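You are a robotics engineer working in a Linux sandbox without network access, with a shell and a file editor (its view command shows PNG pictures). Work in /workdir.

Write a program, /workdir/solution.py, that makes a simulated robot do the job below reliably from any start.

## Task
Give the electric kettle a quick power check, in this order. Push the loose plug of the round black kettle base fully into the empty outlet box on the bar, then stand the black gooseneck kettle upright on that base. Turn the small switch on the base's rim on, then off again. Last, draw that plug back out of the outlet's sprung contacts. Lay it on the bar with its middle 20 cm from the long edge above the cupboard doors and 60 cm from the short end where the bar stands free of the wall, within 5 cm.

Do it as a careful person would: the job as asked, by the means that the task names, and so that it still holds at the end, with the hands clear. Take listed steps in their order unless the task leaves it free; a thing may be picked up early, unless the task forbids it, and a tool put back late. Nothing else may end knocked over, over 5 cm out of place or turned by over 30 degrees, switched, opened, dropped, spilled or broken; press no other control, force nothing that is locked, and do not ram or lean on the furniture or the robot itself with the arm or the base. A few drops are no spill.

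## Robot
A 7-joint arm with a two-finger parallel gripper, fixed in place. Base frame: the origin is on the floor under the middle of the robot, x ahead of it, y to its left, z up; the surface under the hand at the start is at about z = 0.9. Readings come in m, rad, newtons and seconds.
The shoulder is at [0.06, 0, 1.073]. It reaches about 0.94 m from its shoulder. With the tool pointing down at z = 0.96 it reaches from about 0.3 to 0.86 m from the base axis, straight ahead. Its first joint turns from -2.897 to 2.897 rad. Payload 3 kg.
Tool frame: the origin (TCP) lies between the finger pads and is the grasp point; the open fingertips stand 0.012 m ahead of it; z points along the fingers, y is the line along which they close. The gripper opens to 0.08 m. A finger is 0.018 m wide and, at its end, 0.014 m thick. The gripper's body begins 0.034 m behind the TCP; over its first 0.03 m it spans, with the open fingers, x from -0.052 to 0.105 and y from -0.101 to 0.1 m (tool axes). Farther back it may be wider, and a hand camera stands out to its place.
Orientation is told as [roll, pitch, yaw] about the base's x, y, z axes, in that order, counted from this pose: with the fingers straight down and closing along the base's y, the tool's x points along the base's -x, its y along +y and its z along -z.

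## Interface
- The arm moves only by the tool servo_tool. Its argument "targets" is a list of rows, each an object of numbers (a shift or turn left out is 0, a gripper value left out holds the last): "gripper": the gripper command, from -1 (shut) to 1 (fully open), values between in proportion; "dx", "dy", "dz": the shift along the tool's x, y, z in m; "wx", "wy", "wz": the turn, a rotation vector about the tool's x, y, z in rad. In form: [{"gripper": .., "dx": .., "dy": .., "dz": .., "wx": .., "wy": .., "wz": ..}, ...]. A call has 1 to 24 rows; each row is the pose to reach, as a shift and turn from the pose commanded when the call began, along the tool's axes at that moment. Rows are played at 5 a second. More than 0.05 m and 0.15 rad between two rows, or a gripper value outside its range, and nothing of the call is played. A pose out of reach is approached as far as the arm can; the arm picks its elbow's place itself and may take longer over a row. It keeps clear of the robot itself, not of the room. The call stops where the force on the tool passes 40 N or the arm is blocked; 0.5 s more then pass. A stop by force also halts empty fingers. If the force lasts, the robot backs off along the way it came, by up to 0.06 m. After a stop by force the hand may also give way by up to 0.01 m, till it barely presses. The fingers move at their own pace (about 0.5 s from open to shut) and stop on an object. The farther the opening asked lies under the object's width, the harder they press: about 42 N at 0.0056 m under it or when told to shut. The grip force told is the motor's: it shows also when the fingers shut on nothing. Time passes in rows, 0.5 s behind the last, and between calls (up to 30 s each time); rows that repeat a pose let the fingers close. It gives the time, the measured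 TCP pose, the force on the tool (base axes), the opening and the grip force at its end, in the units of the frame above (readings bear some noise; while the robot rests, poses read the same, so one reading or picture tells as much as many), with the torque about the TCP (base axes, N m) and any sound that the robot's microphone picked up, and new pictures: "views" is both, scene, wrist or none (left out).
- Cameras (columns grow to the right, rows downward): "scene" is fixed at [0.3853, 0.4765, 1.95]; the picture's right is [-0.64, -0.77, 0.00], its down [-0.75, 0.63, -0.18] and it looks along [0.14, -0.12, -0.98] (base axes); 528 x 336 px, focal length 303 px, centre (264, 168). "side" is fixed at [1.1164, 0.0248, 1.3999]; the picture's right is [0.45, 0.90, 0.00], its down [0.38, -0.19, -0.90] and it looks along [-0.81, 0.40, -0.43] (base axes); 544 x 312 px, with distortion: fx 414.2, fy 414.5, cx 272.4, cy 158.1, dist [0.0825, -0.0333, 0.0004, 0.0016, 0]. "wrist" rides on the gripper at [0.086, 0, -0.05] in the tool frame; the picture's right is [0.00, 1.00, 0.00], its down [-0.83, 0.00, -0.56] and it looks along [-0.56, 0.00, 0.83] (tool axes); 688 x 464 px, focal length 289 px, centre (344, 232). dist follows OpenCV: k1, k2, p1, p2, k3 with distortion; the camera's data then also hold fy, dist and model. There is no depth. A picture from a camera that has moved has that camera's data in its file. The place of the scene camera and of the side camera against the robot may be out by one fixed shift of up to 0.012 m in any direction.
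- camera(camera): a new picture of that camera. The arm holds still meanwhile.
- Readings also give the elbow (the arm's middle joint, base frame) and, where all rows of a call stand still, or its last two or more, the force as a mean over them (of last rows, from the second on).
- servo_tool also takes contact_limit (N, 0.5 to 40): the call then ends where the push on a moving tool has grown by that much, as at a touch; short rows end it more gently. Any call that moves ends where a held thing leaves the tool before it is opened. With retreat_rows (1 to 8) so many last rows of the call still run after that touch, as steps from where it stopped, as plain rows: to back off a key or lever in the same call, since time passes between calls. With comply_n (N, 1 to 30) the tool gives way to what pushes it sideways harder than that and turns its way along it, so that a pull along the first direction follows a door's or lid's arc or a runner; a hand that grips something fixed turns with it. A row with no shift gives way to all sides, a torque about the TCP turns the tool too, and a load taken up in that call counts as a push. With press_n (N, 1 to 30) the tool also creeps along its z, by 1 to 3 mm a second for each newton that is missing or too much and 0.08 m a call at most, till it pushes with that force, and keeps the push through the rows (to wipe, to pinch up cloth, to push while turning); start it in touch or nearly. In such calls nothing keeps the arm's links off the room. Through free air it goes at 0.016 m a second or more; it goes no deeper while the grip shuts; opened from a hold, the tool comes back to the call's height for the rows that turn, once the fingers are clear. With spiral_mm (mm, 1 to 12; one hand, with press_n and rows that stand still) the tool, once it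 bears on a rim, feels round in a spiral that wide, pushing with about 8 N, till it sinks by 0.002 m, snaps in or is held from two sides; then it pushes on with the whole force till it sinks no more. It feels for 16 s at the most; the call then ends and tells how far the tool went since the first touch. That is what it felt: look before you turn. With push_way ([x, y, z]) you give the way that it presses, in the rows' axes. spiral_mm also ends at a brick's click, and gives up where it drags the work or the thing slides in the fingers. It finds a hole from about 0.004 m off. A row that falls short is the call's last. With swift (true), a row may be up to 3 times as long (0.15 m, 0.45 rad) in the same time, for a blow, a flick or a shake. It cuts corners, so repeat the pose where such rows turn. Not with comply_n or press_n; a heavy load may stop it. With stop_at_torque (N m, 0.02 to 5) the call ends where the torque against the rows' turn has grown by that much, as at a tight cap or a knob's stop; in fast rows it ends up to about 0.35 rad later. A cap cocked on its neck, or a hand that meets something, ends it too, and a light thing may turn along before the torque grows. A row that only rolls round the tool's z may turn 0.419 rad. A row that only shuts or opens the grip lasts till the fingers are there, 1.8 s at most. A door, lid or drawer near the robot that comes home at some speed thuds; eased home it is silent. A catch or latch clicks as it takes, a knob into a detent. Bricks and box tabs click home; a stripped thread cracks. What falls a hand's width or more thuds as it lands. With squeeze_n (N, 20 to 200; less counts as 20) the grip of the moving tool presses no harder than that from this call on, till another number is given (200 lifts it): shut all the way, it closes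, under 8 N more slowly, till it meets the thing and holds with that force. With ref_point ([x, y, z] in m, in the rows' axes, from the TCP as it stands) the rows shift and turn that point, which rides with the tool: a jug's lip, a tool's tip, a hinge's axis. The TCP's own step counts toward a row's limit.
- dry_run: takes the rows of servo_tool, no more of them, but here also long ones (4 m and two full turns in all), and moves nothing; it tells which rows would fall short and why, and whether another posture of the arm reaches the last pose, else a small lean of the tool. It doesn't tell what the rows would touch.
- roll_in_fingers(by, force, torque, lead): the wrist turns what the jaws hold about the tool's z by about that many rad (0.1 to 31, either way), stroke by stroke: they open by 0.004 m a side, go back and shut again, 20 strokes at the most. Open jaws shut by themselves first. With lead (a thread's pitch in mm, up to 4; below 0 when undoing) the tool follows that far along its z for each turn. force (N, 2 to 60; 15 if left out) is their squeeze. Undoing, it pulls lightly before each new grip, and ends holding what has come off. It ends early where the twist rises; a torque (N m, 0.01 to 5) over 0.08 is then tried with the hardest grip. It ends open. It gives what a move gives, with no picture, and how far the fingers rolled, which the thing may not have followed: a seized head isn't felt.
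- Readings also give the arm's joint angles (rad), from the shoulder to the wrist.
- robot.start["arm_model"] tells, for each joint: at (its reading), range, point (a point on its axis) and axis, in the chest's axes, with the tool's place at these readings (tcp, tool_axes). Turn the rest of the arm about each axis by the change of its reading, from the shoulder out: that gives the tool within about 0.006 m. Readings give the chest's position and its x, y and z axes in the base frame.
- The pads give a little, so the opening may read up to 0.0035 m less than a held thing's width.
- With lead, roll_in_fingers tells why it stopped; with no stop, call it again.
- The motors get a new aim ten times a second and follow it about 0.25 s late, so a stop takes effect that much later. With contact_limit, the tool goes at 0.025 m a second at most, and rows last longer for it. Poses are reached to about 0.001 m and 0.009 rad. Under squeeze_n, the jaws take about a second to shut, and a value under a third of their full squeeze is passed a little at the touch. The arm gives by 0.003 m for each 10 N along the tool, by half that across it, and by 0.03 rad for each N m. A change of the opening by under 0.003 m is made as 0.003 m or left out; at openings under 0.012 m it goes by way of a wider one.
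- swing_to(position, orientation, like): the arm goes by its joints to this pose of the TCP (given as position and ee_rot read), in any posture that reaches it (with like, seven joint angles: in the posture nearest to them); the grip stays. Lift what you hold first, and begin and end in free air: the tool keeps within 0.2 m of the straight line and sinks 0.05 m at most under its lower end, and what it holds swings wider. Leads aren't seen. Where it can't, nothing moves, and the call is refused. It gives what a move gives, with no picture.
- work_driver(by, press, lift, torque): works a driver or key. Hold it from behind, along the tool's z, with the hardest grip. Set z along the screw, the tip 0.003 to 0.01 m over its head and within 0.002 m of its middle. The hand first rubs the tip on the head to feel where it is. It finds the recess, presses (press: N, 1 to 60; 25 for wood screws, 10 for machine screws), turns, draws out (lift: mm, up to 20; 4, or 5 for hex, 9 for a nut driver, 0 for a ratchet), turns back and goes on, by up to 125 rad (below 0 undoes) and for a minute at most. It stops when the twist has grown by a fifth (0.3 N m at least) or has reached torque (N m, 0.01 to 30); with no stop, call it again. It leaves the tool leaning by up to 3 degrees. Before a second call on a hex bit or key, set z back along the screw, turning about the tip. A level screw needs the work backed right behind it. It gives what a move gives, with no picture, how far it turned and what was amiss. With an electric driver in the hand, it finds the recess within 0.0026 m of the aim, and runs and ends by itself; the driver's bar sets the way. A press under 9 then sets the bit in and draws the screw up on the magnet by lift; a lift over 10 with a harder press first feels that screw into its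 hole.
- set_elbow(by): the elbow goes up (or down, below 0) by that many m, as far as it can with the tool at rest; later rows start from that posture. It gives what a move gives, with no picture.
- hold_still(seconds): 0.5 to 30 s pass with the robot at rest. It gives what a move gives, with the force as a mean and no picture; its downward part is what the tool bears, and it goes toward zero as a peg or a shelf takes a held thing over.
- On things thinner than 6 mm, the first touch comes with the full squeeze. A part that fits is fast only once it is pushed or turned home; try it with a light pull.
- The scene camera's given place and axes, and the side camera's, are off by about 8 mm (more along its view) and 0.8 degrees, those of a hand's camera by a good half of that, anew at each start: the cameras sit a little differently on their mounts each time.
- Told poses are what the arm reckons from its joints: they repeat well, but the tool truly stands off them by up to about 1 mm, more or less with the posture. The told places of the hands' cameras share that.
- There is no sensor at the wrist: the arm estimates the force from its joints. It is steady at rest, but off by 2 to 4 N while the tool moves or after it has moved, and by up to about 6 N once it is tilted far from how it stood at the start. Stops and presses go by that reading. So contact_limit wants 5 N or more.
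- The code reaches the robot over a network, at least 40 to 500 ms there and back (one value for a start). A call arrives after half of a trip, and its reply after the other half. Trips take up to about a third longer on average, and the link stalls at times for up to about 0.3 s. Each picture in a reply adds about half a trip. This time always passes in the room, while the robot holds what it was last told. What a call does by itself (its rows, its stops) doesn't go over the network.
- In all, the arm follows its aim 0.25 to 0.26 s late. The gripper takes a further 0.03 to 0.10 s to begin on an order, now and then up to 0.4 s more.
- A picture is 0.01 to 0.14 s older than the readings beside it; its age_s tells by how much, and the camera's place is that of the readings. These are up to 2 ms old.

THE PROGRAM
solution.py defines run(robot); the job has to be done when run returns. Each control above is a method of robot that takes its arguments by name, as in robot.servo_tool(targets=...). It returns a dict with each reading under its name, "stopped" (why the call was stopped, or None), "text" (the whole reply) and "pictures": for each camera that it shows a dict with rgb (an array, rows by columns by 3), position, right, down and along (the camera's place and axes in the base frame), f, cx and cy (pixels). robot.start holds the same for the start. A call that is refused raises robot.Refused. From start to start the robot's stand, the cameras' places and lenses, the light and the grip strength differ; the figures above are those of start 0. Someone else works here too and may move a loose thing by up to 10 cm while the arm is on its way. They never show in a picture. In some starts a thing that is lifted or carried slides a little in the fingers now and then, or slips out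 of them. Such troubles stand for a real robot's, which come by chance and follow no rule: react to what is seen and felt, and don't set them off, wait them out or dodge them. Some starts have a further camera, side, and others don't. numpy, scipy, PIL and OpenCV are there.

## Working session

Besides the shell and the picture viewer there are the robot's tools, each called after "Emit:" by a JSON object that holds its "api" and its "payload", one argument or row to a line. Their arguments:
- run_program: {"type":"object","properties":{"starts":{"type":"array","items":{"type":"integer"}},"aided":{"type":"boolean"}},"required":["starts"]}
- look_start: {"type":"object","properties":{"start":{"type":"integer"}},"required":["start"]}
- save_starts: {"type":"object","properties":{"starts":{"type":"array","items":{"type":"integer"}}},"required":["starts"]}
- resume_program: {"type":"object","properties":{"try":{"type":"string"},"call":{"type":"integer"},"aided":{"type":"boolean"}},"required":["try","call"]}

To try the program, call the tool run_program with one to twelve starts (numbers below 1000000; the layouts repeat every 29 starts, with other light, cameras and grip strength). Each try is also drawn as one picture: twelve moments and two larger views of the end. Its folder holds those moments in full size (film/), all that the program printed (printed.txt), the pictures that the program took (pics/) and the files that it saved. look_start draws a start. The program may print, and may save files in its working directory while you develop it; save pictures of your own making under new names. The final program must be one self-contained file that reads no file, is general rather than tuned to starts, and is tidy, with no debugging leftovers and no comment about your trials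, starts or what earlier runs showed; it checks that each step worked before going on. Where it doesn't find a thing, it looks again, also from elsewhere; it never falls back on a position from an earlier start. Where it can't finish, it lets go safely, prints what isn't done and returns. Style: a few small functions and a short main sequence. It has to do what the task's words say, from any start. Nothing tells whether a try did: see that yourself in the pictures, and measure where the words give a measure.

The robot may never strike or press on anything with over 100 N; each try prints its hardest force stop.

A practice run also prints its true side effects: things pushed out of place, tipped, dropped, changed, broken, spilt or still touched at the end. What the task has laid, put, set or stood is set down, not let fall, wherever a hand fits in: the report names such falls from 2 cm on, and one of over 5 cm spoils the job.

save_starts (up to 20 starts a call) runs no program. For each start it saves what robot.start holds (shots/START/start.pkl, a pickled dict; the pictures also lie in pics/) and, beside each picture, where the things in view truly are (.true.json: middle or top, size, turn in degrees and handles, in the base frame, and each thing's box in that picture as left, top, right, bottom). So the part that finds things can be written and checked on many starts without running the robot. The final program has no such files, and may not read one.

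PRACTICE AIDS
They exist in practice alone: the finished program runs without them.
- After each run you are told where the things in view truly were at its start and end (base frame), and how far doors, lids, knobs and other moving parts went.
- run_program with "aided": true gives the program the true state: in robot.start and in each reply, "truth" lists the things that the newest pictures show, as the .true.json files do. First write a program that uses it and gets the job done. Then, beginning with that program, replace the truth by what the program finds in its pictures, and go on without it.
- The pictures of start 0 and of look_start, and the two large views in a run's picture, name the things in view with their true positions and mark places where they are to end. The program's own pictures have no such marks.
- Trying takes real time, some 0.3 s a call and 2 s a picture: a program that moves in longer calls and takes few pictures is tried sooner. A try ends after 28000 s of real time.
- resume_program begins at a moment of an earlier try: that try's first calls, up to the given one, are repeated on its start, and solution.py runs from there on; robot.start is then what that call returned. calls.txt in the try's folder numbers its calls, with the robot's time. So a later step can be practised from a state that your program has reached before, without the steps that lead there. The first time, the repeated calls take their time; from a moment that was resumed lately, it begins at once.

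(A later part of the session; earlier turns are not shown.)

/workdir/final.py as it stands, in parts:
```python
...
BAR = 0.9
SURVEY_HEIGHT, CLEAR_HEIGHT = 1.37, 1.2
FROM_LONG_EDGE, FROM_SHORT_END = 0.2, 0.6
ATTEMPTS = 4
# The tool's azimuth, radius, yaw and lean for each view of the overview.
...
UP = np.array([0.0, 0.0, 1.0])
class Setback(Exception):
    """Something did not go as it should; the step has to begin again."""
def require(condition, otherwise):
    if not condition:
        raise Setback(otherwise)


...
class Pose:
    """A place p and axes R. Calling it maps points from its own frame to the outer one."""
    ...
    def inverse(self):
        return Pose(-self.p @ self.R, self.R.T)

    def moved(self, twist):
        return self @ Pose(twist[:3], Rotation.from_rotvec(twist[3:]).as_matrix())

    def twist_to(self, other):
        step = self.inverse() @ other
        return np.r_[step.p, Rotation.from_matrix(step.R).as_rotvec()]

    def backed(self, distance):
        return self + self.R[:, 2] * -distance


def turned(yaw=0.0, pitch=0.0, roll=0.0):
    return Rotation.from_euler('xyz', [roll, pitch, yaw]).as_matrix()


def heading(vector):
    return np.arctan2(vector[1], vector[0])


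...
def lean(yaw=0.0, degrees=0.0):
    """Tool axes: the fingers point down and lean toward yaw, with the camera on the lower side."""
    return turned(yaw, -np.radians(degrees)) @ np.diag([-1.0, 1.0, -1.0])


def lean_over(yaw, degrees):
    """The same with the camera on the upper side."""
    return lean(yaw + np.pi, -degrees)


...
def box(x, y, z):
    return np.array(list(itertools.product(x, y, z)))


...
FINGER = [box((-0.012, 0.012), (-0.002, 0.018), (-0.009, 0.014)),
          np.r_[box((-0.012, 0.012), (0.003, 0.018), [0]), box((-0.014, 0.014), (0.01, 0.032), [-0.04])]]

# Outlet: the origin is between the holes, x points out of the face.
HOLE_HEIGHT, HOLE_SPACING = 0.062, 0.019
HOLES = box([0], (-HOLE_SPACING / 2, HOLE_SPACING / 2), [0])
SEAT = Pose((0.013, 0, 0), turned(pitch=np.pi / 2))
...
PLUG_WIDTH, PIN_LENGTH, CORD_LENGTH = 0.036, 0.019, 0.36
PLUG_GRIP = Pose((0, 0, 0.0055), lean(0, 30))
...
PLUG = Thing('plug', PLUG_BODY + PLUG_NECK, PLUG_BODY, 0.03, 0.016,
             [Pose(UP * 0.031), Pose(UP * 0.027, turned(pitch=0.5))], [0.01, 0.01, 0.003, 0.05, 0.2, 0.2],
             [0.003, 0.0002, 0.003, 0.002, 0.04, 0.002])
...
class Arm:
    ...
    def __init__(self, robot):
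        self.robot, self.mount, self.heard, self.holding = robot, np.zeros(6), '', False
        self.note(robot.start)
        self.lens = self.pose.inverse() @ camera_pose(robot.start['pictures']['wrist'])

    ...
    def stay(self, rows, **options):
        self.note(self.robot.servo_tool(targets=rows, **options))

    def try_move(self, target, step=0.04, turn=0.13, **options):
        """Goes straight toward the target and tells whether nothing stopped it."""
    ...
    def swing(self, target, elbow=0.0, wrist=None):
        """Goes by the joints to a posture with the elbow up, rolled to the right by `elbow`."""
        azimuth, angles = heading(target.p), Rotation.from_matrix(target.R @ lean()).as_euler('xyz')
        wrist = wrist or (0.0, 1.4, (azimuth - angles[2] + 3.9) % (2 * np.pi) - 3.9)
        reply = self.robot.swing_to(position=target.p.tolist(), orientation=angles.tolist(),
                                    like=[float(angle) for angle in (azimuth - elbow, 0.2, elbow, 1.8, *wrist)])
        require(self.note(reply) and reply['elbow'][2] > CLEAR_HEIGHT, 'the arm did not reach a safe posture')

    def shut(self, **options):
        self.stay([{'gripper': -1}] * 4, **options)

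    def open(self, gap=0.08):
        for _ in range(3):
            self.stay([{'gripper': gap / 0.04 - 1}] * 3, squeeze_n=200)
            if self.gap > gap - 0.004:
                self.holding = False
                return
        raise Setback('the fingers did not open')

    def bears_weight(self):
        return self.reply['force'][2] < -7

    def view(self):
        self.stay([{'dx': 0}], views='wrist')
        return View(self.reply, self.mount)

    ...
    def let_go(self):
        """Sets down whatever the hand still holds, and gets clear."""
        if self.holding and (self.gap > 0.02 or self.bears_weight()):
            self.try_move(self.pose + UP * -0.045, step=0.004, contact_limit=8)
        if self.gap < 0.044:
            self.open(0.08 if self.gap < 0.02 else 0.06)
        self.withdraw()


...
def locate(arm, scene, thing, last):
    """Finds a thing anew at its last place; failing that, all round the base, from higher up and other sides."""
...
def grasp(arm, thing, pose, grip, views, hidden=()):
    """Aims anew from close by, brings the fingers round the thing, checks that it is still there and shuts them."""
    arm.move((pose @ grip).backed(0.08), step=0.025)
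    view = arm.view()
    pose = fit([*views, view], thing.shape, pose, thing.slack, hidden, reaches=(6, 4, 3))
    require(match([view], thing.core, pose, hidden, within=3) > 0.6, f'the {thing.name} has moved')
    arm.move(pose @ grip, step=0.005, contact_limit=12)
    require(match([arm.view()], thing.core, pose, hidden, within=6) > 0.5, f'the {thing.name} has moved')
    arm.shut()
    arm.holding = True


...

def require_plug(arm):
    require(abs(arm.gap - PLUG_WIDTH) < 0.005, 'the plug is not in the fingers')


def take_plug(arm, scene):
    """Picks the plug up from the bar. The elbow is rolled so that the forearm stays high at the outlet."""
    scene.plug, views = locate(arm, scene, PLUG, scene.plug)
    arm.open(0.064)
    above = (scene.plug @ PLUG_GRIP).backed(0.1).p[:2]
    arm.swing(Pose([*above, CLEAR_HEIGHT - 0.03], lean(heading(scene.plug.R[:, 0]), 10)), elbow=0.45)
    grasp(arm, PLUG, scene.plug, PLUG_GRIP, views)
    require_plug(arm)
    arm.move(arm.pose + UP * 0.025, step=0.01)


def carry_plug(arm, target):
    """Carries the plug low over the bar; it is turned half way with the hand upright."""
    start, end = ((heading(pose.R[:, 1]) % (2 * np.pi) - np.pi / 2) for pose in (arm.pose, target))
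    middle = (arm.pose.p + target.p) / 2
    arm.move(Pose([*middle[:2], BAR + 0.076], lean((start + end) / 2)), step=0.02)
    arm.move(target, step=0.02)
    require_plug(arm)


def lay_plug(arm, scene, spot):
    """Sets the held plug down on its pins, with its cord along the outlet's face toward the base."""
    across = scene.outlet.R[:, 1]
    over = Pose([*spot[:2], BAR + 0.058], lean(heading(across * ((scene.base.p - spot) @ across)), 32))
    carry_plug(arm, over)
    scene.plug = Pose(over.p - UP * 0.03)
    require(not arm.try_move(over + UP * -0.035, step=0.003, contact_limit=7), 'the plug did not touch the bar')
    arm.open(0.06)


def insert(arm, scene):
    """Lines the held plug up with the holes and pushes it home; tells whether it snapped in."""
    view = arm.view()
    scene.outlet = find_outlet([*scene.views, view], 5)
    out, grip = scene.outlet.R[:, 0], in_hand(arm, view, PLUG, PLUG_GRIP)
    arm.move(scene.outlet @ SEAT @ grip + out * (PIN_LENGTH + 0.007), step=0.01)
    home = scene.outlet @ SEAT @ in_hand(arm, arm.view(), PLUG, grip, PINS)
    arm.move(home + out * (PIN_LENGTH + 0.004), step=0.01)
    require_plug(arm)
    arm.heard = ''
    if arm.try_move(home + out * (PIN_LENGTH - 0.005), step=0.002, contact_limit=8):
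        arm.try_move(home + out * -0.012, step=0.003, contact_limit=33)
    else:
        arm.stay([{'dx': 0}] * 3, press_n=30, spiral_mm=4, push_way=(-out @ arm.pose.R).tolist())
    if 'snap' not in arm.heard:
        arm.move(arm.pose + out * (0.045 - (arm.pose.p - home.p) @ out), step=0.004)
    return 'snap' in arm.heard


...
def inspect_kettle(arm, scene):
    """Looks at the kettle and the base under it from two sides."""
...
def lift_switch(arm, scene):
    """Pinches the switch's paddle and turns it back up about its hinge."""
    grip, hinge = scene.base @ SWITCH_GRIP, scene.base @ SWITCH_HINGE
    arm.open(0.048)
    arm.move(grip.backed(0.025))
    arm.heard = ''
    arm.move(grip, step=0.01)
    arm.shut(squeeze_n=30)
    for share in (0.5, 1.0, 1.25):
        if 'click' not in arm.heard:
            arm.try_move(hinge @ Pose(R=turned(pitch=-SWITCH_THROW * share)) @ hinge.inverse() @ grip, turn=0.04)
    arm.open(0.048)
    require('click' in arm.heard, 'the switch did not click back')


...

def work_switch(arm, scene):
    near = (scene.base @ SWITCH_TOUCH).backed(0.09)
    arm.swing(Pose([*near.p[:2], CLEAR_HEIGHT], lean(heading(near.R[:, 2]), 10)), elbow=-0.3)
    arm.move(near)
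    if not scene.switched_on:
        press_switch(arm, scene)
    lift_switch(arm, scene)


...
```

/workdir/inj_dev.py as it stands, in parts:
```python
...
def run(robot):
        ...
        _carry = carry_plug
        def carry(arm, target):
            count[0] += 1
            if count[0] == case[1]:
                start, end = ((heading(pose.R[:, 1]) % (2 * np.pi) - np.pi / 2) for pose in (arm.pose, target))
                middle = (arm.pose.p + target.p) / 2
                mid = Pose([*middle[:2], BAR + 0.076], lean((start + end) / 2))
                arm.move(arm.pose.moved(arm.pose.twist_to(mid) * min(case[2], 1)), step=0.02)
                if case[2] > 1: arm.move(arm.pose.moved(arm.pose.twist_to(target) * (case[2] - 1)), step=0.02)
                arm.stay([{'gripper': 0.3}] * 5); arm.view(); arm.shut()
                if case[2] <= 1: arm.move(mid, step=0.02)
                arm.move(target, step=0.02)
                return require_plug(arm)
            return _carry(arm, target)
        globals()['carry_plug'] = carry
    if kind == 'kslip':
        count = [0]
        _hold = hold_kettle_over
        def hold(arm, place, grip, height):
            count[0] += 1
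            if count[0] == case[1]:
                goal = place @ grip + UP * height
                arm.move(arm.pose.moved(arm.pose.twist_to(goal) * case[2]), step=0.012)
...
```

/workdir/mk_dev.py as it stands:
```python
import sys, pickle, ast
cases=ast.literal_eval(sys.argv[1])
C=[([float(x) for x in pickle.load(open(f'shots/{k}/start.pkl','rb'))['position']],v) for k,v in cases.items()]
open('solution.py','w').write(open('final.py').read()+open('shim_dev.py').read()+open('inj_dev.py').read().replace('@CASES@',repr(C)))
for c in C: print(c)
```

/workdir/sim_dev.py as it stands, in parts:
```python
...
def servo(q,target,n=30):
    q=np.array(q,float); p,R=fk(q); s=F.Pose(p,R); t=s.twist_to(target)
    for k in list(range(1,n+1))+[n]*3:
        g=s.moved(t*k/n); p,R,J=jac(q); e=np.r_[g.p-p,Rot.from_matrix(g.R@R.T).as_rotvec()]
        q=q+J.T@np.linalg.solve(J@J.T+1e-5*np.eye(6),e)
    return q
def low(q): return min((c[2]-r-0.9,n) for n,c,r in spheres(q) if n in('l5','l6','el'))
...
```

View /tmp/b.png

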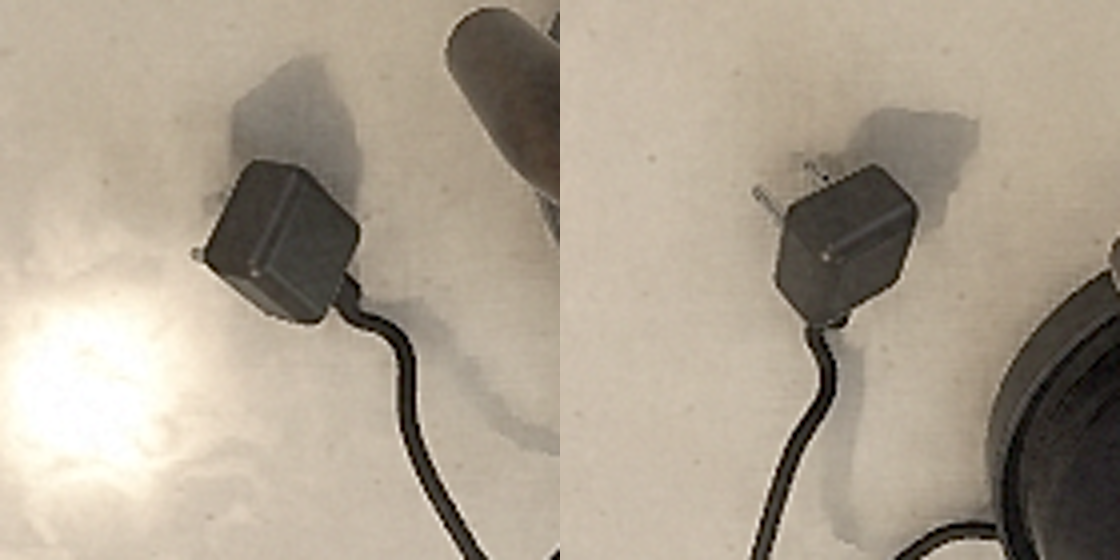

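```bash
cd /workdir && python - <<'EOF'
s=open('final.py').read()
def sub(old,new,n=1):
    global s
    assert s.count(old)==n,(s.count(old),old)
    s=s.replace(old,new)
def block(a,b,new):
    global s
    s=s[:s.index(a)]+new+s[s.index(b):]
sub("ATTEMPTS = 4","ATTEMPTS = 5")
sub("""          np.r_[box((-0.012, 0.012), (0.003, 0.018), [0]), box((-0.014, 0.014), (0.01, 0.032), [-0.04])]]
""","""          np.r_[box((-0.012, 0.012), (0.003, 0.018), [0]), box((-0.014, 0.014), (0.01, 0.032), [-0.04])]]
HAND_RADIUS, TURNING_ROOM = 0.11, 0.14
""")
sub("HOLE_HEIGHT, HOLE_SPACING = 0.062, 0.019","HOLE_HEIGHT, HOLE_SPACING, BOX_WIDTH = 0.062, 0.019, 0.086")
sub("turned(pitch=0.5))], [0.01, 0.01, 0.003, 0.05, 0.2, 0.2],","turned(pitch=0.5))], [0.01, 0.01, 0.003, 0.2, 0.2, 0.2],")
sub("""        self.robot, self.mount, self.heard, self.holding = robot, np.zeros(6), '', False
""","""        self.robot, self.mount, self.heard = robot, np.zeros(6), ''
        self.holding, self.tare = False, 0.0
""")
sub("""    def shut(self, **options):
        self.stay([{'gripper': -1}] * 4, **options)
""","""    def shut(self, squeeze=100):
        \"\"\"Shuts the fingers slowly. A stop by force leaves them slack, so they are told again.\"\"\"
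        for _ in range(3):
            self.stay([{'gripper': -1}] * 4, squeeze_n=squeeze)
            if not self.reply['stopped']:
                return
        raise Setback('the fingers did not shut')

    def take_hold(self, **options):
        self.shut(**options)
        self.holding, self.tare = True, self.reply['force'][2]
""")
sub("return self.reply['force'][2] < -7","return self.tare - self.reply['force'][2] > 6")
sub("""        if self.holding and (self.gap > 0.02 or self.bears_weight()):
            self.try_move(self.pose + UP * -0.045, step=0.004, contact_limit=8)
        if self.gap < 0.044:
            self.open(0.08 if self.gap < 0.02 else 0.06)
""","""        if self.holding:
            self.try_move(self.pose + UP * -0.045, step=0.004, contact_limit=8)
        if self.holding or self.gap < 0.044:
            self.open(0.06 if 0.02 < self.gap < 0.044 else 0.08)
""")
sub("arm.move((pose @ grip).backed(0.08), step=0.025)","arm.move((pose @ grip).backed(0.08), step=0.025, contact_limit=20)")
sub("""    arm.shut()
    arm.holding = True
""","""    arm.take_hold()
""")
sub("arm.shut(squeeze_n=30)","arm.shut(squeeze=30)")
block("def require_plug","def insert(",'''def require_plug(arm):
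    arm.holding = arm.holding and arm.gap > 0.01
    require(abs(arm.gap - PLUG_WIDTH) < 0.005, 'the plug is not in the fingers')


def toward_base(scene):
    """The way along the outlet's face that leads toward the base."""
    across = scene.outlet.R[:, 1]
    return across * np.sign((scene.base.p - scene.outlet.p) @ across)


def draw_clear(arm, scene):
    """Draws the plug away from the outlet box, where the hand only fits with its broad side toward the box."""
    out = scene.outlet.R[:, 0]
    pinch = Pose(scene.plug.p + UP * 0.005, lean(heading(-out), 25))
    spot = scene.outlet.p + out * TURNING_ROOM - toward_base(scene) * BOX_WIDTH
    arm.move(pinch.backed(0.15))
    arm.try_move(pinch, step=0.01, contact_limit=10)
    arm.take_hold(squeeze=20)
    arm.move(Pose([*spot[:2], pinch.p[2] + 0.012], pinch.R), contact_limit=15)
    scene.plug = Pose(arm.pose.p)


def take_plug(arm, scene):
    """Picks the plug up from the bar. The elbow is rolled so that the forearm stays high at the outlet."""
    scene.plug, views = locate(arm, scene, PLUG, scene.plug)
    ahead, aside, _ = scene.outlet.inverse()(scene.plug.p)
    if np.hypot(ahead, max(abs(aside) - BOX_WIDTH / 2, 0)) < HAND_RADIUS:
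        draw_clear(arm, scene)
        raise Setback('the plug lay too close to the outlet box')
    roll, pitch, yaw = Rotation.from_matrix(scene.plug.R).as_euler('xyz')
    grip = Pose(scene.plug.p, turned(yaw, pitch, np.clip(roll, -0.25, 0.25))) @ PLUG_GRIP
    arm.open(0.064)
    arm.swing(Pose([*grip.backed(0.1).p[:2], CLEAR_HEIGHT - 0.03], lean(yaw, 10)), elbow=0.45)
    grasp(arm, PLUG, scene.plug, scene.plug.inverse() @ grip, views)
    require_plug(arm)
    arm.move(arm.pose + UP * 0.025, step=0.01)


def carry_plug(arm, scene, target):
    """Carries the plug low over the bar; it is turned half way with the hand upright and clear of the outlet box."""
    start, end = ((heading(pose.R[:, 1]) % (2 * np.pi) - np.pi / 2) for pose in (arm.pose, target))
    ahead, aside, _ = scene.outlet.inverse()((arm.pose.p + target.p) / 2)
    middle = Pose(scene.outlet([max(ahead, TURNING_ROOM), aside, 0.014]), lean((start + end) / 2))
    for pose in (middle, target):
        arm.move(pose, step=0.02, turn=0.07, contact_limit=20)
        scene.plug = Pose(arm.pose.p - UP * 0.03)
        require_plug(arm)


def lay_plug(arm, scene, spot):
    """Sets the held plug down on its pins, with its cord along the outlet's face toward the base."""
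    over = Pose([*spot[:2], BAR + 0.058], lean(heading(toward_base(scene)), 32))
    carry_plug(arm, scene, over)
    require(not arm.try_move(over + UP * -0.035, step=0.003, contact_limit=7), 'the plug did not touch the bar')
    arm.open(0.06)


''')
sub("""    take_plug(arm, scene)
    carry_plug(arm, scene.outlet @ SEAT @ PLUG_GRIP + scene.outlet.R[:, 0] * 0.05)
    if not (insert(arm, scene) or insert(arm, scene)):
        lay_plug(arm, scene, scene.plug.p)
""","""    take_plug(arm, scene)
    free_spot = scene.plug.p
    carry_plug(arm, scene, scene.outlet @ SEAT @ PLUG_GRIP + scene.outlet.R[:, 0] * 0.05)
    if not (insert(arm, scene) or insert(arm, scene)):
        lay_plug(arm, scene, free_spot)
""")
sub("""def work_switch(arm, scene):
""","""def work_switch(arm, scene):
    inspect_kettle(arm, scene)
    require(scene.on_base, 'the kettle is no longer where it was stood')
""")
open('final.py','w').write(s)

t=open('inj_dev.py').read()
a=t.index("        def carry(arm, target):"); b=t.index("        globals()['carry_plug']")
t=t[:a]+'''        def carry(arm, scene, target):
            count[0] += 1
            if count[0] == case[1]:
                real, legs = arm.move, [0]
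                def move(pose, **kw):
                    legs[0] += 1
                    if legs[0] - 1 < case[2] <= legs[0]:
                        real(arm.pose.moved(arm.pose.twist_to(pose) * (case[2] - legs[0] + 1)), **kw)
                        arm.stay([{'gripper': 0.3}] * 5); arm.view(); arm.shut()
                    real(pose, **kw)
                arm.move = move
                try: return _carry(arm, scene, target)
                finally: del arm.move
            return _carry(arm, scene, target)
'''+t[b:]
open('inj_dev.py','w').write(t)
EOF
cat > /tmp/t10.py <<'EOF'
from sim_dev import *
from final import Pose, lean, lean_over, box, UP
def cloud(x,y,z): return box(*[np.linspace(a,b,max(2,int((b-a)/0.004))) for a,b in (x,y,z)])
HAND=np.r_[cloud((-.03,.03),(-.101,.101),(-.064,-.034)),cloud((-.052,.105),(-.035,.035),(-.064,-.034))]
def clearance(p):
    d=np.maximum(np.abs(p(HAND)-[0.73,0.34,0.9525])-[0.017,0.043,0.0525],0); return np.linalg.norm(d,axis=1).min()
def path(*P): return [round(1e3*min(clearance(a.moved(a.twist_to(b)*k/20)) for k in range(21))) for a,b in zip(P,P[1:])]
g=Pose([.6,.28,.96],lean(np.pi/2,30)); f=Pose([.646,.34,.962],lean_over(0,60))
print('old',path(g,Pose([.623,.31,.976],lean(.75*np.pi)),f))
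print('new',path(g,Pose([.575,.31,.976],lean(.75*np.pi)),f))
print('back',path(Pose([.699,.34,.973],lean_over(0,15)),Pose([.664,.34,.973],lean_over(0,15)),Pose([.57,.296,.976],lean(.75*np.pi)),Pose([.48,.25,.958],lean(np.pi/2,32))))
for dx,dy in((0,0),(.05,0),(0,.05)):
  o=np.array([dx,dy,0])
  for px,py,h in ((.6,.28,90),(.575,.254,130),(.575,.254,170),(.5,.28,90),(.6,.2,90)):
   for q3 in(.2,.45):
    h_=np.radians(h); G=Pose(o+[px,py,.9365],lean(h_,30)); p=np.r_[G.backed(.1).p[:2],1.17]; az=np.arctan2(p[1],p[0])
    q,e=ik(p,lean(h_,10),np.array([az-q3,0.2,q3,1.8,0,1.4,az-h_]),{2:q3}); out=[]
    for t in (G.backed(.08),G,G+UP*.025,Pose(o+[min(.575,(px+.646)/2),(py+.34)/2,.976],lean((h_+np.pi)/2)),f+o,f+o+[.054,0,0]):
        q=servo(q,t,15); out.append(q)
    print(dx,dy,px,py,h,q3,'q7 %.2f'%out[1][6],'front',out[4],'%.3f %.3f'%(low(out[4])[0],low(out[5])[0]))
EOF
python /tmp/t10.py
```

```text
old [0, 5]
new [14, 40]
back [7, 15, 51]
0 0 0.6 0.28 90 0.2 q7 -1.73 front [ 0.7   0.37 -0.15  2.01 -1.94  0.48 -0.81] 0.079 0.079
0 0 0.6 0.28 90 0.45 q7 -1.67 front [ 0.48  0.37  0.09  2.01 -1.96  0.54 -0.84] 0.079 0.079
0 0 0.575 0.254 130 0.2 q7 -2.21 front [ 0.71  0.37 -0.16  2.01 -1.94  0.48 -0.81] 0.079 0.079
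0 0 0.575 0.254 130 0.45 q7 -2.15 front [ 0.48  0.37  0.09  2.01 -1.96  0.55 -0.85] 0.079 0.079
0 0 0.575 0.254 170 0.2 q7 -2.64 front [ 0.78  0.38 -0.24  2.   -1.93  0.46 -0.8 ] 0.079 0.079
0 0 0.575 0.254 170 0.45 q7 -2.56 front [ 0.53  0.37  0.04  2.01 -1.96  0.53 -0.84] 0.079 0.079
0 0 0.5 0.28 90 0.2 q7 -1.82 front [ 0.78  0.38 -0.24  2.   -1.93  0.46 -0.8 ] 0.079 0.079
0 0 0.5 0.28 90 0.45 q7 -1.80 front [ 0.52  0.37  0.05  2.01 -1.96  0.53 -0.84] 0.079 0.079
0 0 0.6 0.2 90 0.2 q7 -1.86 front [ 0.61  0.37 -0.06  2.01 -1.95  0.51 -0.82] 0.079 0.079
0 0 0.6 0.2 90 0.45 q7 -1.81 front [ 0.41  0.37  0.17  2.02 -1.97  0.57 -0.86] 0.079 0.079
0.05 0 0.6 0.28 90 0.2 q7 -1.67 front [ 0.75  0.5  -0.28  1.84 -1.88  0.37 -0.86] 0.079 0.079
0.05 0 0.6 0.28 90 0.45 q7 -1.58 front [ 0.52  0.48 -0.01  1.85 -1.92  0.46 -0.91] 0.079 0.079
0.05 0 0.575 0.254 130 0.2 q7 -2.17 front [ 0.81  0.5  -0.35  1.83 -1.86  0.35 -0.85] 0.079 0.079
0.05 0 0.575 0.254 130 0.45 q7 -2.09 front [ 0.54  0.48 -0.04  1.85 -1.92  0.45 -0.9 ] 0.079 0.079
0.05 0 0.575 0.254 170 0.2 q7 -2.63 front [ 0.93  0.53 -0.49  1.83 -1.84  0.3  -0.82] 0.079 0.079
0.05 0 0.575 0.254 170 0.45 q7 -2.54 front [ 0.6   0.48 -0.1   1.85 -1.91  0.43 -0.89] 0.079 0.079
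0.05 0 0.5 0.28 90 0.2 q7 -1.78 front [ 0.84  0.51 -0.39  1.83 -1.86  0.33 -0.84] 0.079 0.079
0.05 0 0.5 0.28 90 0.45 q7 -1.74 front [ 0.59  0.48 -0.09  1.85 -1.91  0.44 -0.89] 0.079 0.079
0.05 0 0.6 0.2 90 0.2 q7 -1.80 front [ 0.69  0.49 -0.21  1.84 -1.89  0.4  -0.87] 0.079 0.079
0.05 0 0.6 0.2 90 0.45 q7 -1.73 front [ 0.47  0.48  0.05  1.85 -1.93  0.48 -0.92] 0.079 0.079
0 0.05 0.6 0.28 90 0.2 q7 -1.63 front [ 0.83  0.45 -0.22  1.91 -1.79  0.49 -0.89] 0.079 0.079
0 0.05 0.6 0.28 90 0.45 q7 -1.56 front [ 0.61  0.44  0.02  1.92 -1.83  0.57 -0.92] 0.079 0.079
0 0.05 0.575 0.254 130 0.2 q7 -2.13 front [ 0.85  0.45 -0.25  1.91 -1.78  0.48 -0.89] 0.079 0.079
0 0.05 0.575 0.254 130 0.45 q7 -2.06 front [ 0.62  0.44  0.02  1.92 -1.83  0.57 -0.92] 0.079 0.079
0 0.05 0.575 0.254 170 0.2 q7 -2.57 front [ 0.93  0.46 -0.34  1.91 -1.76  0.45 -0.88] 0.079 0.079
0 0.05 0.575 0.254 170 0.45 q7 -2.49 front [ 0.66  0.44 -0.03  1.92 -1.82  0.55 -0.91] 0.079 0.079
0 0.05 0.5 0.28 90 0.2 q7 -1.73 front [ 0.92  0.46 -0.33  1.91 -1.76  0.46 -0.88] 0.079 0.079
0 0.05 0.5 0.28 90 0.45 q7 -1.70 front [ 0.67  0.44 -0.04  1.92 -1.82  0.55 -0.91] 0.079 0.079
0 0.05 0.6 0.2 90 0.2 q7 -1.78 front [ 0.76  0.44 -0.14  1.91 -1.8   0.52 -0.9 ] 0.079 0.079
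0 0.05 0.6 0.2 90 0.45 q7 -1.72 front [ 0.55  0.44  0.09  1.92 -1.85  0.59 -0.92] 0.079 0.079
```

```bash
cd /workdir && python mk_dev.py "{20:('slip',1,1.0),21:('slip',1,1.9),22:('slip',2,0.2),26:('kettle',-0.04,0.09,20),27:('kslip',2,0.3),28:('plug',-0.08,-0.05,-20),29:('kettle',0.05,-0.06,-22),30:('slip',1,2.0)}" && python -c "import ast;ast.parse(open('solution.py').read())"
```

```text
([0.2743, 0.4559, 1.2805], ('slip', 1, 1.0))
([0.3717, 0.3839, 1.257], ('slip', 1, 1.9))
([0.4054, 0.293, 1.2187], ('slip', 2, 0.2))
([0.3246, 0.2652, 1.2912], ('kettle', -0.04, 0.09, 20))
([0.3546, 0.2929, 1.2996], ('kslip', 2, 0.3))
([0.4329, 0.0514, 1.2358], ('plug', -0.08, -0.05, -20))
([0.4615, 0.272, 1.2905], ('kettle', 0.05, -0.06, -22))
([0.3207, 0.2865, 1.2184], ('slip', 1, 2.0))
```

Emit:
{"api": "run_program", "payload": {
  "starts": [20,21,22,26,27,28,29,30],
  "aided": true
}}

```text
start 20: the program ran to its end; ended at 309 s after 145 calls; force stops 0; side effects: none; picture: runs/025_start20/film.png
truly, at the start (base frame, m): kettle base plug middle [0.6, 0.33, 0.921], turned 180.0 degrees; socket middle [0.726, 0.39, 0.962], turned -90.0 degrees; gooseneck kettle middle [0.42, 0.757, 0.975], turned 90.0 degrees; kettle's base top [0.435, 0.475, 0.918], turned 90.0 degrees; kettle switch middle [0.327, 0.475, 0.925], turned to -0.0 degrees (shut 0.0, open 14.0); kettle lid middle [0.42, 0.75, 1.059], turned 90.0 degrees; kettle base middle [0.417, 0.475, 0.912], turned 90.0 degrees
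truly, at the end (base frame, m): kettle base plug middle [0.493, 0.306, 0.919], turned 163.0 degrees; socket middle [0.726, 0.39, 0.962], turned -90.0 degrees; gooseneck kettle middle [0.44, 0.481, 0.993], turned 80.0 degrees; kettle's base top [0.438, 0.474, 0.918], turned 89.0 degrees; kettle switch middle [0.33, 0.476, 0.925], turned to -0.0 degrees (shut 0.0, open 14.0); kettle lid middle [0.439, 0.474, 1.077], turned 80.0 degrees; kettle base cord middle [0.547, 0.393, 0.917]; hopper lid middle [0.485, -0.11, 1.256], turned 90.0 degrees; kettle base middle [0.421, 0.474, 0.912], turned 89.0 degrees; grinder switch middle [0.388, -0.11, 1.102], turned to 0.0 degrees (shut 0.0, open 60.0); burr grinder middle [0.463, -0.11, 1.074], turned 90.0 degrees; burr grinder plug middle [0.712, 0.07, 0.962], turned -90.0 degrees; burr grinder cord middle [0.633, 0.012, 0.906]; steel grounds cup middle [0.42, -0.11, 0.957], turned 90.0 degrees
truly, parts that move: kettle switch turns from 0 (shut) to 14 (open) degrees: -0 at the start, -0 to 14 on the way, -0 at the end; grinder switch turns from 0 (shut) to 60 (open) degrees: 0 at the start, 0 to 0 on the way, 0 at the end; dial turns from 0 (shut) to 355 (open) degrees: 0 at the start, 0 to 0 on the way, 0 at the end; cup cupboard door turns from 0 (shut) to 108 (open) degrees: 0 at the start, 0 to 0 on the way, 0 at the end
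CASE ('slip', 1, 1.0)
Setback: the plug is not in the fingers
The power check is done.

start 21: the program ran to its end; ended at 480 s after 196 calls; force stops 1, the hardest at 45 N; side effects: none; picture: runs/025_start21/film.png
truly, at the start (base frame, m): kettle base plug middle [0.6, 0.28, 0.921], turned 180.0 degrees; socket middle [0.726, 0.34, 0.962], turned -90.0 degrees; gooseneck kettle middle [0.42, 0.707, 0.975], turned 90.0 degrees; kettle's base top [0.435, 0.425, 0.918], turned 90.0 degrees; kettle switch middle [0.327, 0.425, 0.925], turned to -0.0 degrees (shut 0.0, open 14.0); kettle base middle [0.417, 0.425, 0.912], turned 90.0 degrees; kettle lid middle [0.42, 0.7, 1.059], turned 90.0 degrees; kettle base cord middle [0.585, 0.384, 0.928]
truly, at the end (base frame, m): kettle base plug middle [0.491, 0.253, 0.919], turned 168.0 degrees; socket middle [0.726, 0.34, 0.962], turned -90.0 degrees; gooseneck kettle middle [0.438, 0.43, 0.993], turned 78.0 degrees; kettle's base top [0.436, 0.425, 0.918], turned 90.0 degrees; kettle switch middle [0.328, 0.425, 0.925], turned to -0.0 degrees (shut 0.0, open 14.0); kettle lid middle [0.437, 0.424, 1.077], turned 78.0 degrees; kettle base cord middle [0.542, 0.342, 0.917]; kettle base middle [0.419, 0.425, 0.912], turned 90.0 degrees; hopper lid middle [0.485, -0.16, 1.256], turned 90.0 degrees; dosing cup middle [0.35, -0.03, 0.925], turned 90.0 degrees; grinder switch middle [0.388, -0.16, 1.102], turned to 0.0 degrees (shut 0.0, open 60.0); burr grinder middle [0.463, -0.16, 1.074], turned 90.0 degrees; burr grinder plug middle [0.712, 0.02, 0.962], turned -90.0 degrees; burr grinder cord middle [0.633, -0.038, 0.906]; steel grounds cup middle [0.42, -0.16, 0.957], turned 90.0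 degrees
truly, parts that move: kettle switch turns from 0 (shut) to 14 (open) degrees: -0 at the start, -0 to 14 on the way, -0 at the end; grinder switch turns from 0 (shut) to 60 (open) degrees: 0 at the start, 0 to 0 on the way, 0 at the end; dial turns from 0 (shut) to 355 (open) degrees: 0 at the start, 0 to 0 on the way, 0 at the end; cup cupboard door turns from 0 (shut) to 108 (open) degrees: 0 at the start, 0 to 0 on the way, 0 at the end
CASE ('slip', 1, 1.9)
Setback: the plug is not in the fingers
Setback: the plug lay too close to the outlet box
Setback: the plug did not go in
The power check is done.

start 22: the program ran to its end; ended at 353 s after 164 calls; force stops 0; side effects: none; picture: runs/025_start22/film.png
truly, at the start (base frame, m): kettle base plug middle [0.6, 0.28, 0.921], turned 180.0 degrees; socket middle [0.726, 0.34, 0.962], turned -90.0 degrees; gooseneck kettle middle [0.42, 0.707, 0.975], turned 90.0 degrees; kettle's base top [0.435, 0.425, 0.918], turned 90.0 degrees; kettle switch middle [0.327, 0.425, 0.925], turned to -0.0 degrees (shut 0.0, open 14.0); kettle base middle [0.417, 0.425, 0.912], turned 90.0 degrees; kettle base cord middle [0.585, 0.384, 0.928]; kettle lid middle [0.42, 0.7, 1.059], turned 90.0 degrees; dosing cup middle [0.35, -0.03, 0.925], turned 90.0 degrees
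truly, at the end (base frame, m): kettle base plug middle [0.489, 0.258, 0.92], turned 167.0 degrees; socket middle [0.726, 0.34, 0.962], turned -90.0 degrees; gooseneck kettle middle [0.439, 0.43, 0.993], turned 77.0 degrees; kettle's base top [0.437, 0.424, 0.918], turned 89.0 degrees; kettle switch middle [0.329, 0.426, 0.925], turned to -0.0 degrees (shut 0.0, open 14.0); kettle lid middle [0.437, 0.424, 1.077], turned 77.0 degrees; kettle base cord middle [0.542, 0.343, 0.918]; kettle base middle [0.42, 0.425, 0.912], turned 89.0 degrees; dosing cup middle [0.35, -0.03, 0.925], turned 90.0 degrees; burr grinder middle [0.463, -0.16, 1.074], turned 90.0 degrees; burr grinder plug middle [0.712, 0.02, 0.962], turned -90.0 degrees; burr grinder cord middle [0.633, -0.038, 0.906]; steel grounds cup middle [0.42, -0.16, 0.957], turned 90.0 degrees
truly, parts that move: kettle switch turns from 0 (shut) to 14 (open) degrees: -0 at the start, -0 to 14 on the way, -0 at the end; grinder switch turns from 0 (shut) to 60 (open) degrees: 0 at the start, 0 to 0 on the way, 0 at the end; dial turns from 0 (shut) to 355 (open) degrees: 0 at the start, 0 to 0 on the way, 0 at the end; cup cupboard door turns from 0 (shut) to 108 (open) degrees: 0 at the start, 0 to 0 on the way, 0 at the end
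CASE ('slip', 2, 0.2)
Setback: the plug is not in the fingers
Setback: the plug lay too close to the outlet box
The power check is done.

start 26: the program ran to its end; ended at 332 s after 150 calls; force stops 0; side effects: none; picture: runs/025_start26/film.png
truly, at the start (base frame, m): kettle base plug middle [0.6, 0.28, 0.921], turned 180.0 degrees; socket middle [0.726, 0.34, 0.962], turned -90.0 degrees; gooseneck kettle middle [0.42, 0.707, 0.975], turned 90.0 degrees; kettle's base top [0.435, 0.425, 0.918], turned 90.0 degrees; kettle switch middle [0.327, 0.425, 0.925], turned to -0.0 degrees (shut 0.0, open 14.0); kettle base middle [0.417, 0.425, 0.912], turned 90.0 degrees
truly, at the end (base frame, m): kettle base plug middle [0.493, 0.254, 0.919], turned 162.0 degrees; socket middle [0.726, 0.34, 0.962], turned -90.0 degrees; gooseneck kettle middle [0.44, 0.43, 0.993], turned 80.0 degrees; kettle's base top [0.438, 0.424, 0.918], turned 89.0 degrees; kettle switch middle [0.33, 0.425, 0.925], turned to -0.0 degrees (shut 0.0, open 14.0); kettle lid middle [0.438, 0.423, 1.077], turned 80.0 degrees; kettle base cord middle [0.547, 0.342, 0.917]; kettle base middle [0.421, 0.424, 0.912], turned 89.0 degrees; hopper lid middle [0.485, -0.16, 1.256], turned 90.0 degrees; dosing cup middle [0.35, -0.03, 0.925], turned 90.0 degrees; grinder switch middle [0.388, -0.16, 1.102], turned to 0.0 degrees (shut 0.0, open 60.0); burr grinder middle [0.463, -0.16, 1.074], turned 90.0 degrees; burr grinder plug middle [0.712, 0.02, 0.962], turned -90.0 degrees; burr grinder cord middle [0.633, -0.038, 0.906]; steel grounds cup middle [0.42, -0.16, 0.957], turned 90.0 degrees
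truly, parts that move: kettle switch turns from 0 (shut) to 14 (open) degrees: -0 at the start, -0 to 14 on the way, -0 at the end; grinder switch turns from 0 (shut) to 60 (open) degrees: 0 at the start, 0 to 0 on the way, 0 at the end; dial turns from 0 (shut) to 355 (open) degrees: 0 at the start, 0 to 0 on the way, 0 at the end; cup cupboard door turns from 0 (shut) to 108 (open) degrees: 0 at the start, 0 to 0 on the way, 0 at the end
CASE ('kettle', -0.04, 0.09, 20)
The power check is done.

start 27: the program ran to its end; ended at 262 s after 125 calls; force stops 0; side effects: none; picture: runs/025_start27/film.png
truly, at the start (base frame, m): kettle base plug middle [0.6, 0.28, 0.921], turned 180.0 degrees; socket middle [0.726, 0.34, 0.962], turned -90.0 degrees; gooseneck kettle middle [0.42, 0.707, 0.975], turned 90.0 degrees; kettle's base top [0.435, 0.425, 0.918], turned 90.0 degrees; kettle switch middle [0.327, 0.425, 0.925], turned to -0.0 degrees (shut 0.0, open 14.0); kettle base middle [0.417, 0.425, 0.912], turned 90.0 degrees; kettle base cord middle [0.585, 0.384, 0.928]
truly, at the end (base frame, m): kettle base plug middle [0.712, 0.34, 0.962], turned -90.0 degrees; socket middle [0.726, 0.34, 0.962], turned -90.0 degrees; gooseneck kettle middle [0.431, 0.437, 0.975], turned 80.0 degrees; kettle's base top [0.483, 0.287, 0.918], turned 121.0 degrees; kettle switch middle [0.391, 0.231, 0.925], turned to -0.0 degrees (shut 0.0, open 14.0); kettle lid middle [0.43, 0.431, 1.059], turned 80.0 degrees; kettle base middle [0.468, 0.278, 0.912], turned 121.0 degrees
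truly, parts that move: kettle switch turns from 0 (shut) to 14 (open) degrees: -0 at the start, -0 to -0 on the way, -0 at the end; grinder switch turns from 0 (shut) to 60 (open) degrees: 0 at the start, 0 to 0 on the way, 0 at the end; dial turns from 0 (shut) to 355 (open) degrees: 0 at the start, 0 to 0 on the way, 0 at the end
CASE ('kslip', 2, 0.3)
Setback: the kettle is not in the hand
Setback: the base was not found
Setback: the base was not found
Setback: the base was not found
Setback: the base was not found
Not done: standing the kettle on its base; turning the switch on and off; unplugging and laying the plug down

start 28: the program ran to its end; ended at 305 s after 142 calls; force stops 0; side effects: none; picture: runs/025_start28/film.png
truly, at the start (base frame, m): kettle base plug middle [0.6, 0.28, 0.921], turned 180.0 degrees; socket middle [0.726, 0.34, 0.962], turned -90.0 degrees; gooseneck kettle middle [0.42, 0.707, 0.975], turned 90.0 degrees; kettle's base top [0.435, 0.425, 0.918], turned 90.0 degrees; kettle switch middle [0.327, 0.425, 0.925], turned to -0.0 degrees (shut 0.0, open 14.0); hopper lid middle [0.485, -0.16, 1.256], turned 90.0 degrees; grinder switch middle [0.388, -0.16, 1.102], turned to 0.0 degrees (shut 0.0, open 60.0); burr grinder middle [0.463, -0.16, 1.074], turned 90.0 degrees; dosing cup middle [0.35, -0.03, 0.925], turned 90.0 degrees; steel grounds cup middle [0.42, -0.16, 0.957], turned 90.0 degrees; burr grinder plug middle [0.712, 0.02, 0.962], turned -90.0 degrees; burr grinder cord middle [0.633, -0.038, 0.906]
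truly, at the end (base frame, m): kettle base plug middle [0.493, 0.251, 0.92], turned 160.0 degrees; socket middle [0.726, 0.34, 0.962], turned -90.0 degrees; gooseneck kettle middle [0.437, 0.426, 0.993], turned 80.0 degrees; kettle's base top [0.436, 0.421, 0.918], turned 87.0 degrees; kettle switch middle [0.328, 0.427, 0.925], turned to -0.0 degrees (shut 0.0, open 14.0); kettle lid middle [0.436, 0.42, 1.077], turned 80.0 degrees; kettle base cord middle [0.547, 0.338, 0.917]; kettle base middle [0.418, 0.422, 0.912], turned 87.0 degrees; hopper lid middle [0.485, -0.16, 1.256], turned 90.0 degrees; dosing cup middle [0.35, -0.03, 0.925], turned 90.0 degrees; grinder switch middle [0.388, -0.16, 1.102], turned to 0.0 degrees (shut 0.0, open 60.0); burr grinder middle [0.463, -0.16, 1.074], turned 90.0 degrees; burr grinder plug middle [0.712, 0.02, 0.962], turned -90.0 degrees; burr grinder cord middle [0.633, -0.038, 0.906]; steel grounds cup middle [0.42, -0.16, 0.957], turned 90.0 degrees
truly, parts that move: kettle switch turns from 0 (shut) to 14 (open) degrees: -0 at the start, -0 to 14 on the way, -0 at the end; grinder switch turns from 0 (shut) to 60 (open) degrees: 0 at the start, 0 to 0 on the way, 0 at the end; dial turns from 0 (shut) to 355 (open) degrees: 0 at the start, 0 to 0 on the way, 0 at the end; cup cupboard door turns from 0 (shut) to 108 (open) degrees: 0 at the start, 0 to 0 on the way, 0 at the end
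CASE ('plug', -0.08, -0.05, -20)
The power check is done.

start 29: the program ran to its end; ended at 339 s after 149 calls; force stops 0; side effects: none; picture: runs/025_start29/film.png
truly, at the start (base frame, m): kettle base plug middle [0.65, 0.28, 0.921], turned 180.0 degrees; socket middle [0.776, 0.34, 0.962], turned -90.0 degrees; gooseneck kettle middle [0.47, 0.707, 0.975], turned 90.0 degrees; kettle's base top [0.485, 0.425, 0.918], turned 90.0 degrees; kettle switch middle [0.377, 0.425, 0.925], turned to -0.0 degrees (shut 0.0, open 14.0); kettle base middle [0.467, 0.425, 0.912], turned 90.0 degrees; kettle base cord middle [0.635, 0.384, 0.928]; hopper lid middle [0.535, -0.16, 1.256], turned 90.0 degrees
truly, at the end (base frame, m): kettle base plug middle [0.544, 0.256, 0.919], turned 162.0 degrees; socket middle [0.776, 0.34, 0.962], turned -90.0 degrees; gooseneck kettle middle [0.489, 0.431, 0.993], turned 77.0 degrees; kettle's base top [0.488, 0.424, 0.918], turned 89.0 degrees; kettle switch middle [0.38, 0.427, 0.925], turned to -0.0 degrees (shut 0.0, open 14.0); kettle lid middle [0.488, 0.424, 1.077], turned 77.0 degrees; kettle base cord middle [0.598, 0.343, 0.917]; kettle base middle [0.471, 0.424, 0.912], turned 89.0 degrees; hopper lid middle [0.535, -0.16, 1.256], turned 90.0 degrees; dosing cup middle [0.4, -0.03, 0.925], turned 90.0 degrees; grinder switch middle [0.438, -0.16, 1.102], turned to 0.0 degrees (shut 0.0, open 60.0); burr grinder middle [0.513, -0.16, 1.074], turned 90.0 degrees; burr grinder plug middle [0.762, 0.02, 0.962], turned -90.0 degrees; burr grinder cord middle [0.683, -0.038, 0.906]; steel grounds cup middle [0.47, -0.16, 0.957], turned 90.0 degrees
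truly, parts that move: kettle switch turns from 0 (shut) to 14 (open) degrees: -0 at the start, -0 to 14 on the way, -0 at the end; grinder switch turns from 0 (shut) to 60 (open) degrees: 0 at the start, 0 to 0 on the way, 0 at the end; dial turns from 0 (shut) to 355 (open) degrees: 0 at the start, 0 to 0 on the way, 0 at the end; cup cupboard door turns from 0 (shut) to 108 (open) degrees: 0 at the start, 0 to 0 on the way, 0 at the end
CASE ('kettle', 0.05, -0.06, -22)
The power check is done.

start 30: the program ran to its end; ended at 406 s after 167 calls; force stops 0; side effects: none; picture: runs/025_start30/film.png
truly, at the start (base frame, m): kettle base plug middle [0.6, 0.33, 0.921], turned 180.0 degrees; socket middle [0.726, 0.39, 0.962], turned -90.0 degrees; gooseneck kettle middle [0.42, 0.757, 0.975], turned 90.0 degrees; kettle's base top [0.435, 0.475, 0.918], turned 90.0 degrees; kettle switch middle [0.327, 0.475, 0.925], turned to -0.0 degrees (shut 0.0, open 14.0); kettle base middle [0.417, 0.475, 0.912], turned 90.0 degrees; dosing cup middle [0.35, 0.02, 0.925], turned 90.0 degrees; grinder switch middle [0.388, -0.11, 1.102], turned to 0.0 degrees (shut 0.0, open 60.0); kettle base cord middle [0.585, 0.434, 0.928]; hopper lid middle [0.485, -0.11, 1.256], turned 90.0 degrees
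truly, at the end (base frame, m): kettle base plug middle [0.497, 0.3, 0.919], turned 172.0 degrees; socket middle [0.726, 0.39, 0.962], turned -90.0 degrees; gooseneck kettle middle [0.435, 0.481, 0.993], turned 82.0 degrees; kettle's base top [0.435, 0.475, 0.918], turned 90.0 degrees; kettle switch middle [0.327, 0.475, 0.925], turned to -0.0 degrees (shut 0.0, open 14.0); kettle lid middle [0.435, 0.474, 1.077], turned 82.0 degrees; kettle base cord middle [0.543, 0.391, 0.918]; hopper lid middle [0.485, -0.11, 1.256], turned 90.0 degrees; kettle base middle [0.418, 0.475, 0.912], turned 90.0 degrees; dosing cup middle [0.35, 0.02, 0.925], turned 90.0 degrees; grinder switch middle [0.388, -0.11, 1.102], turned to 0.0 degrees (shut 0.0, open 60.0); burr grinder plug middle [0.712, 0.07, 0.962], turned -90.0 degrees; burr grinder middle [0.463, -0.11, 1.074], turned 90.0 degrees; burr grinder cord middle [0.633, 0.012, 0.906]; steel grounds cup middle [0.42, -0.11, 0.957], turned 90.0 degrees
truly, parts that move: kettle switch turns from 0 (shut) to 14 (open) degrees: -0 at the start, -0 to 14 on the way, -0 at the end; grinder switch turns from 0 (shut) to 60 (open) degrees: 0 at the start, 0 to 0 on the way, 0 at the end; dial turns from 0 (shut) to 355 (open) degrees: 0 at the start, 0 to 0 on the way, 0 at the end; cup cupboard door turns from 0 (shut) to 108 (open) degrees: 0 at the start, 0 to 0 on the way, 0 at the end
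CASE ('slip', 1, 2.0)
Setback: the plug is not in the fingers
Setback: the plug lay too close to the outlet box
The power check is done.
```

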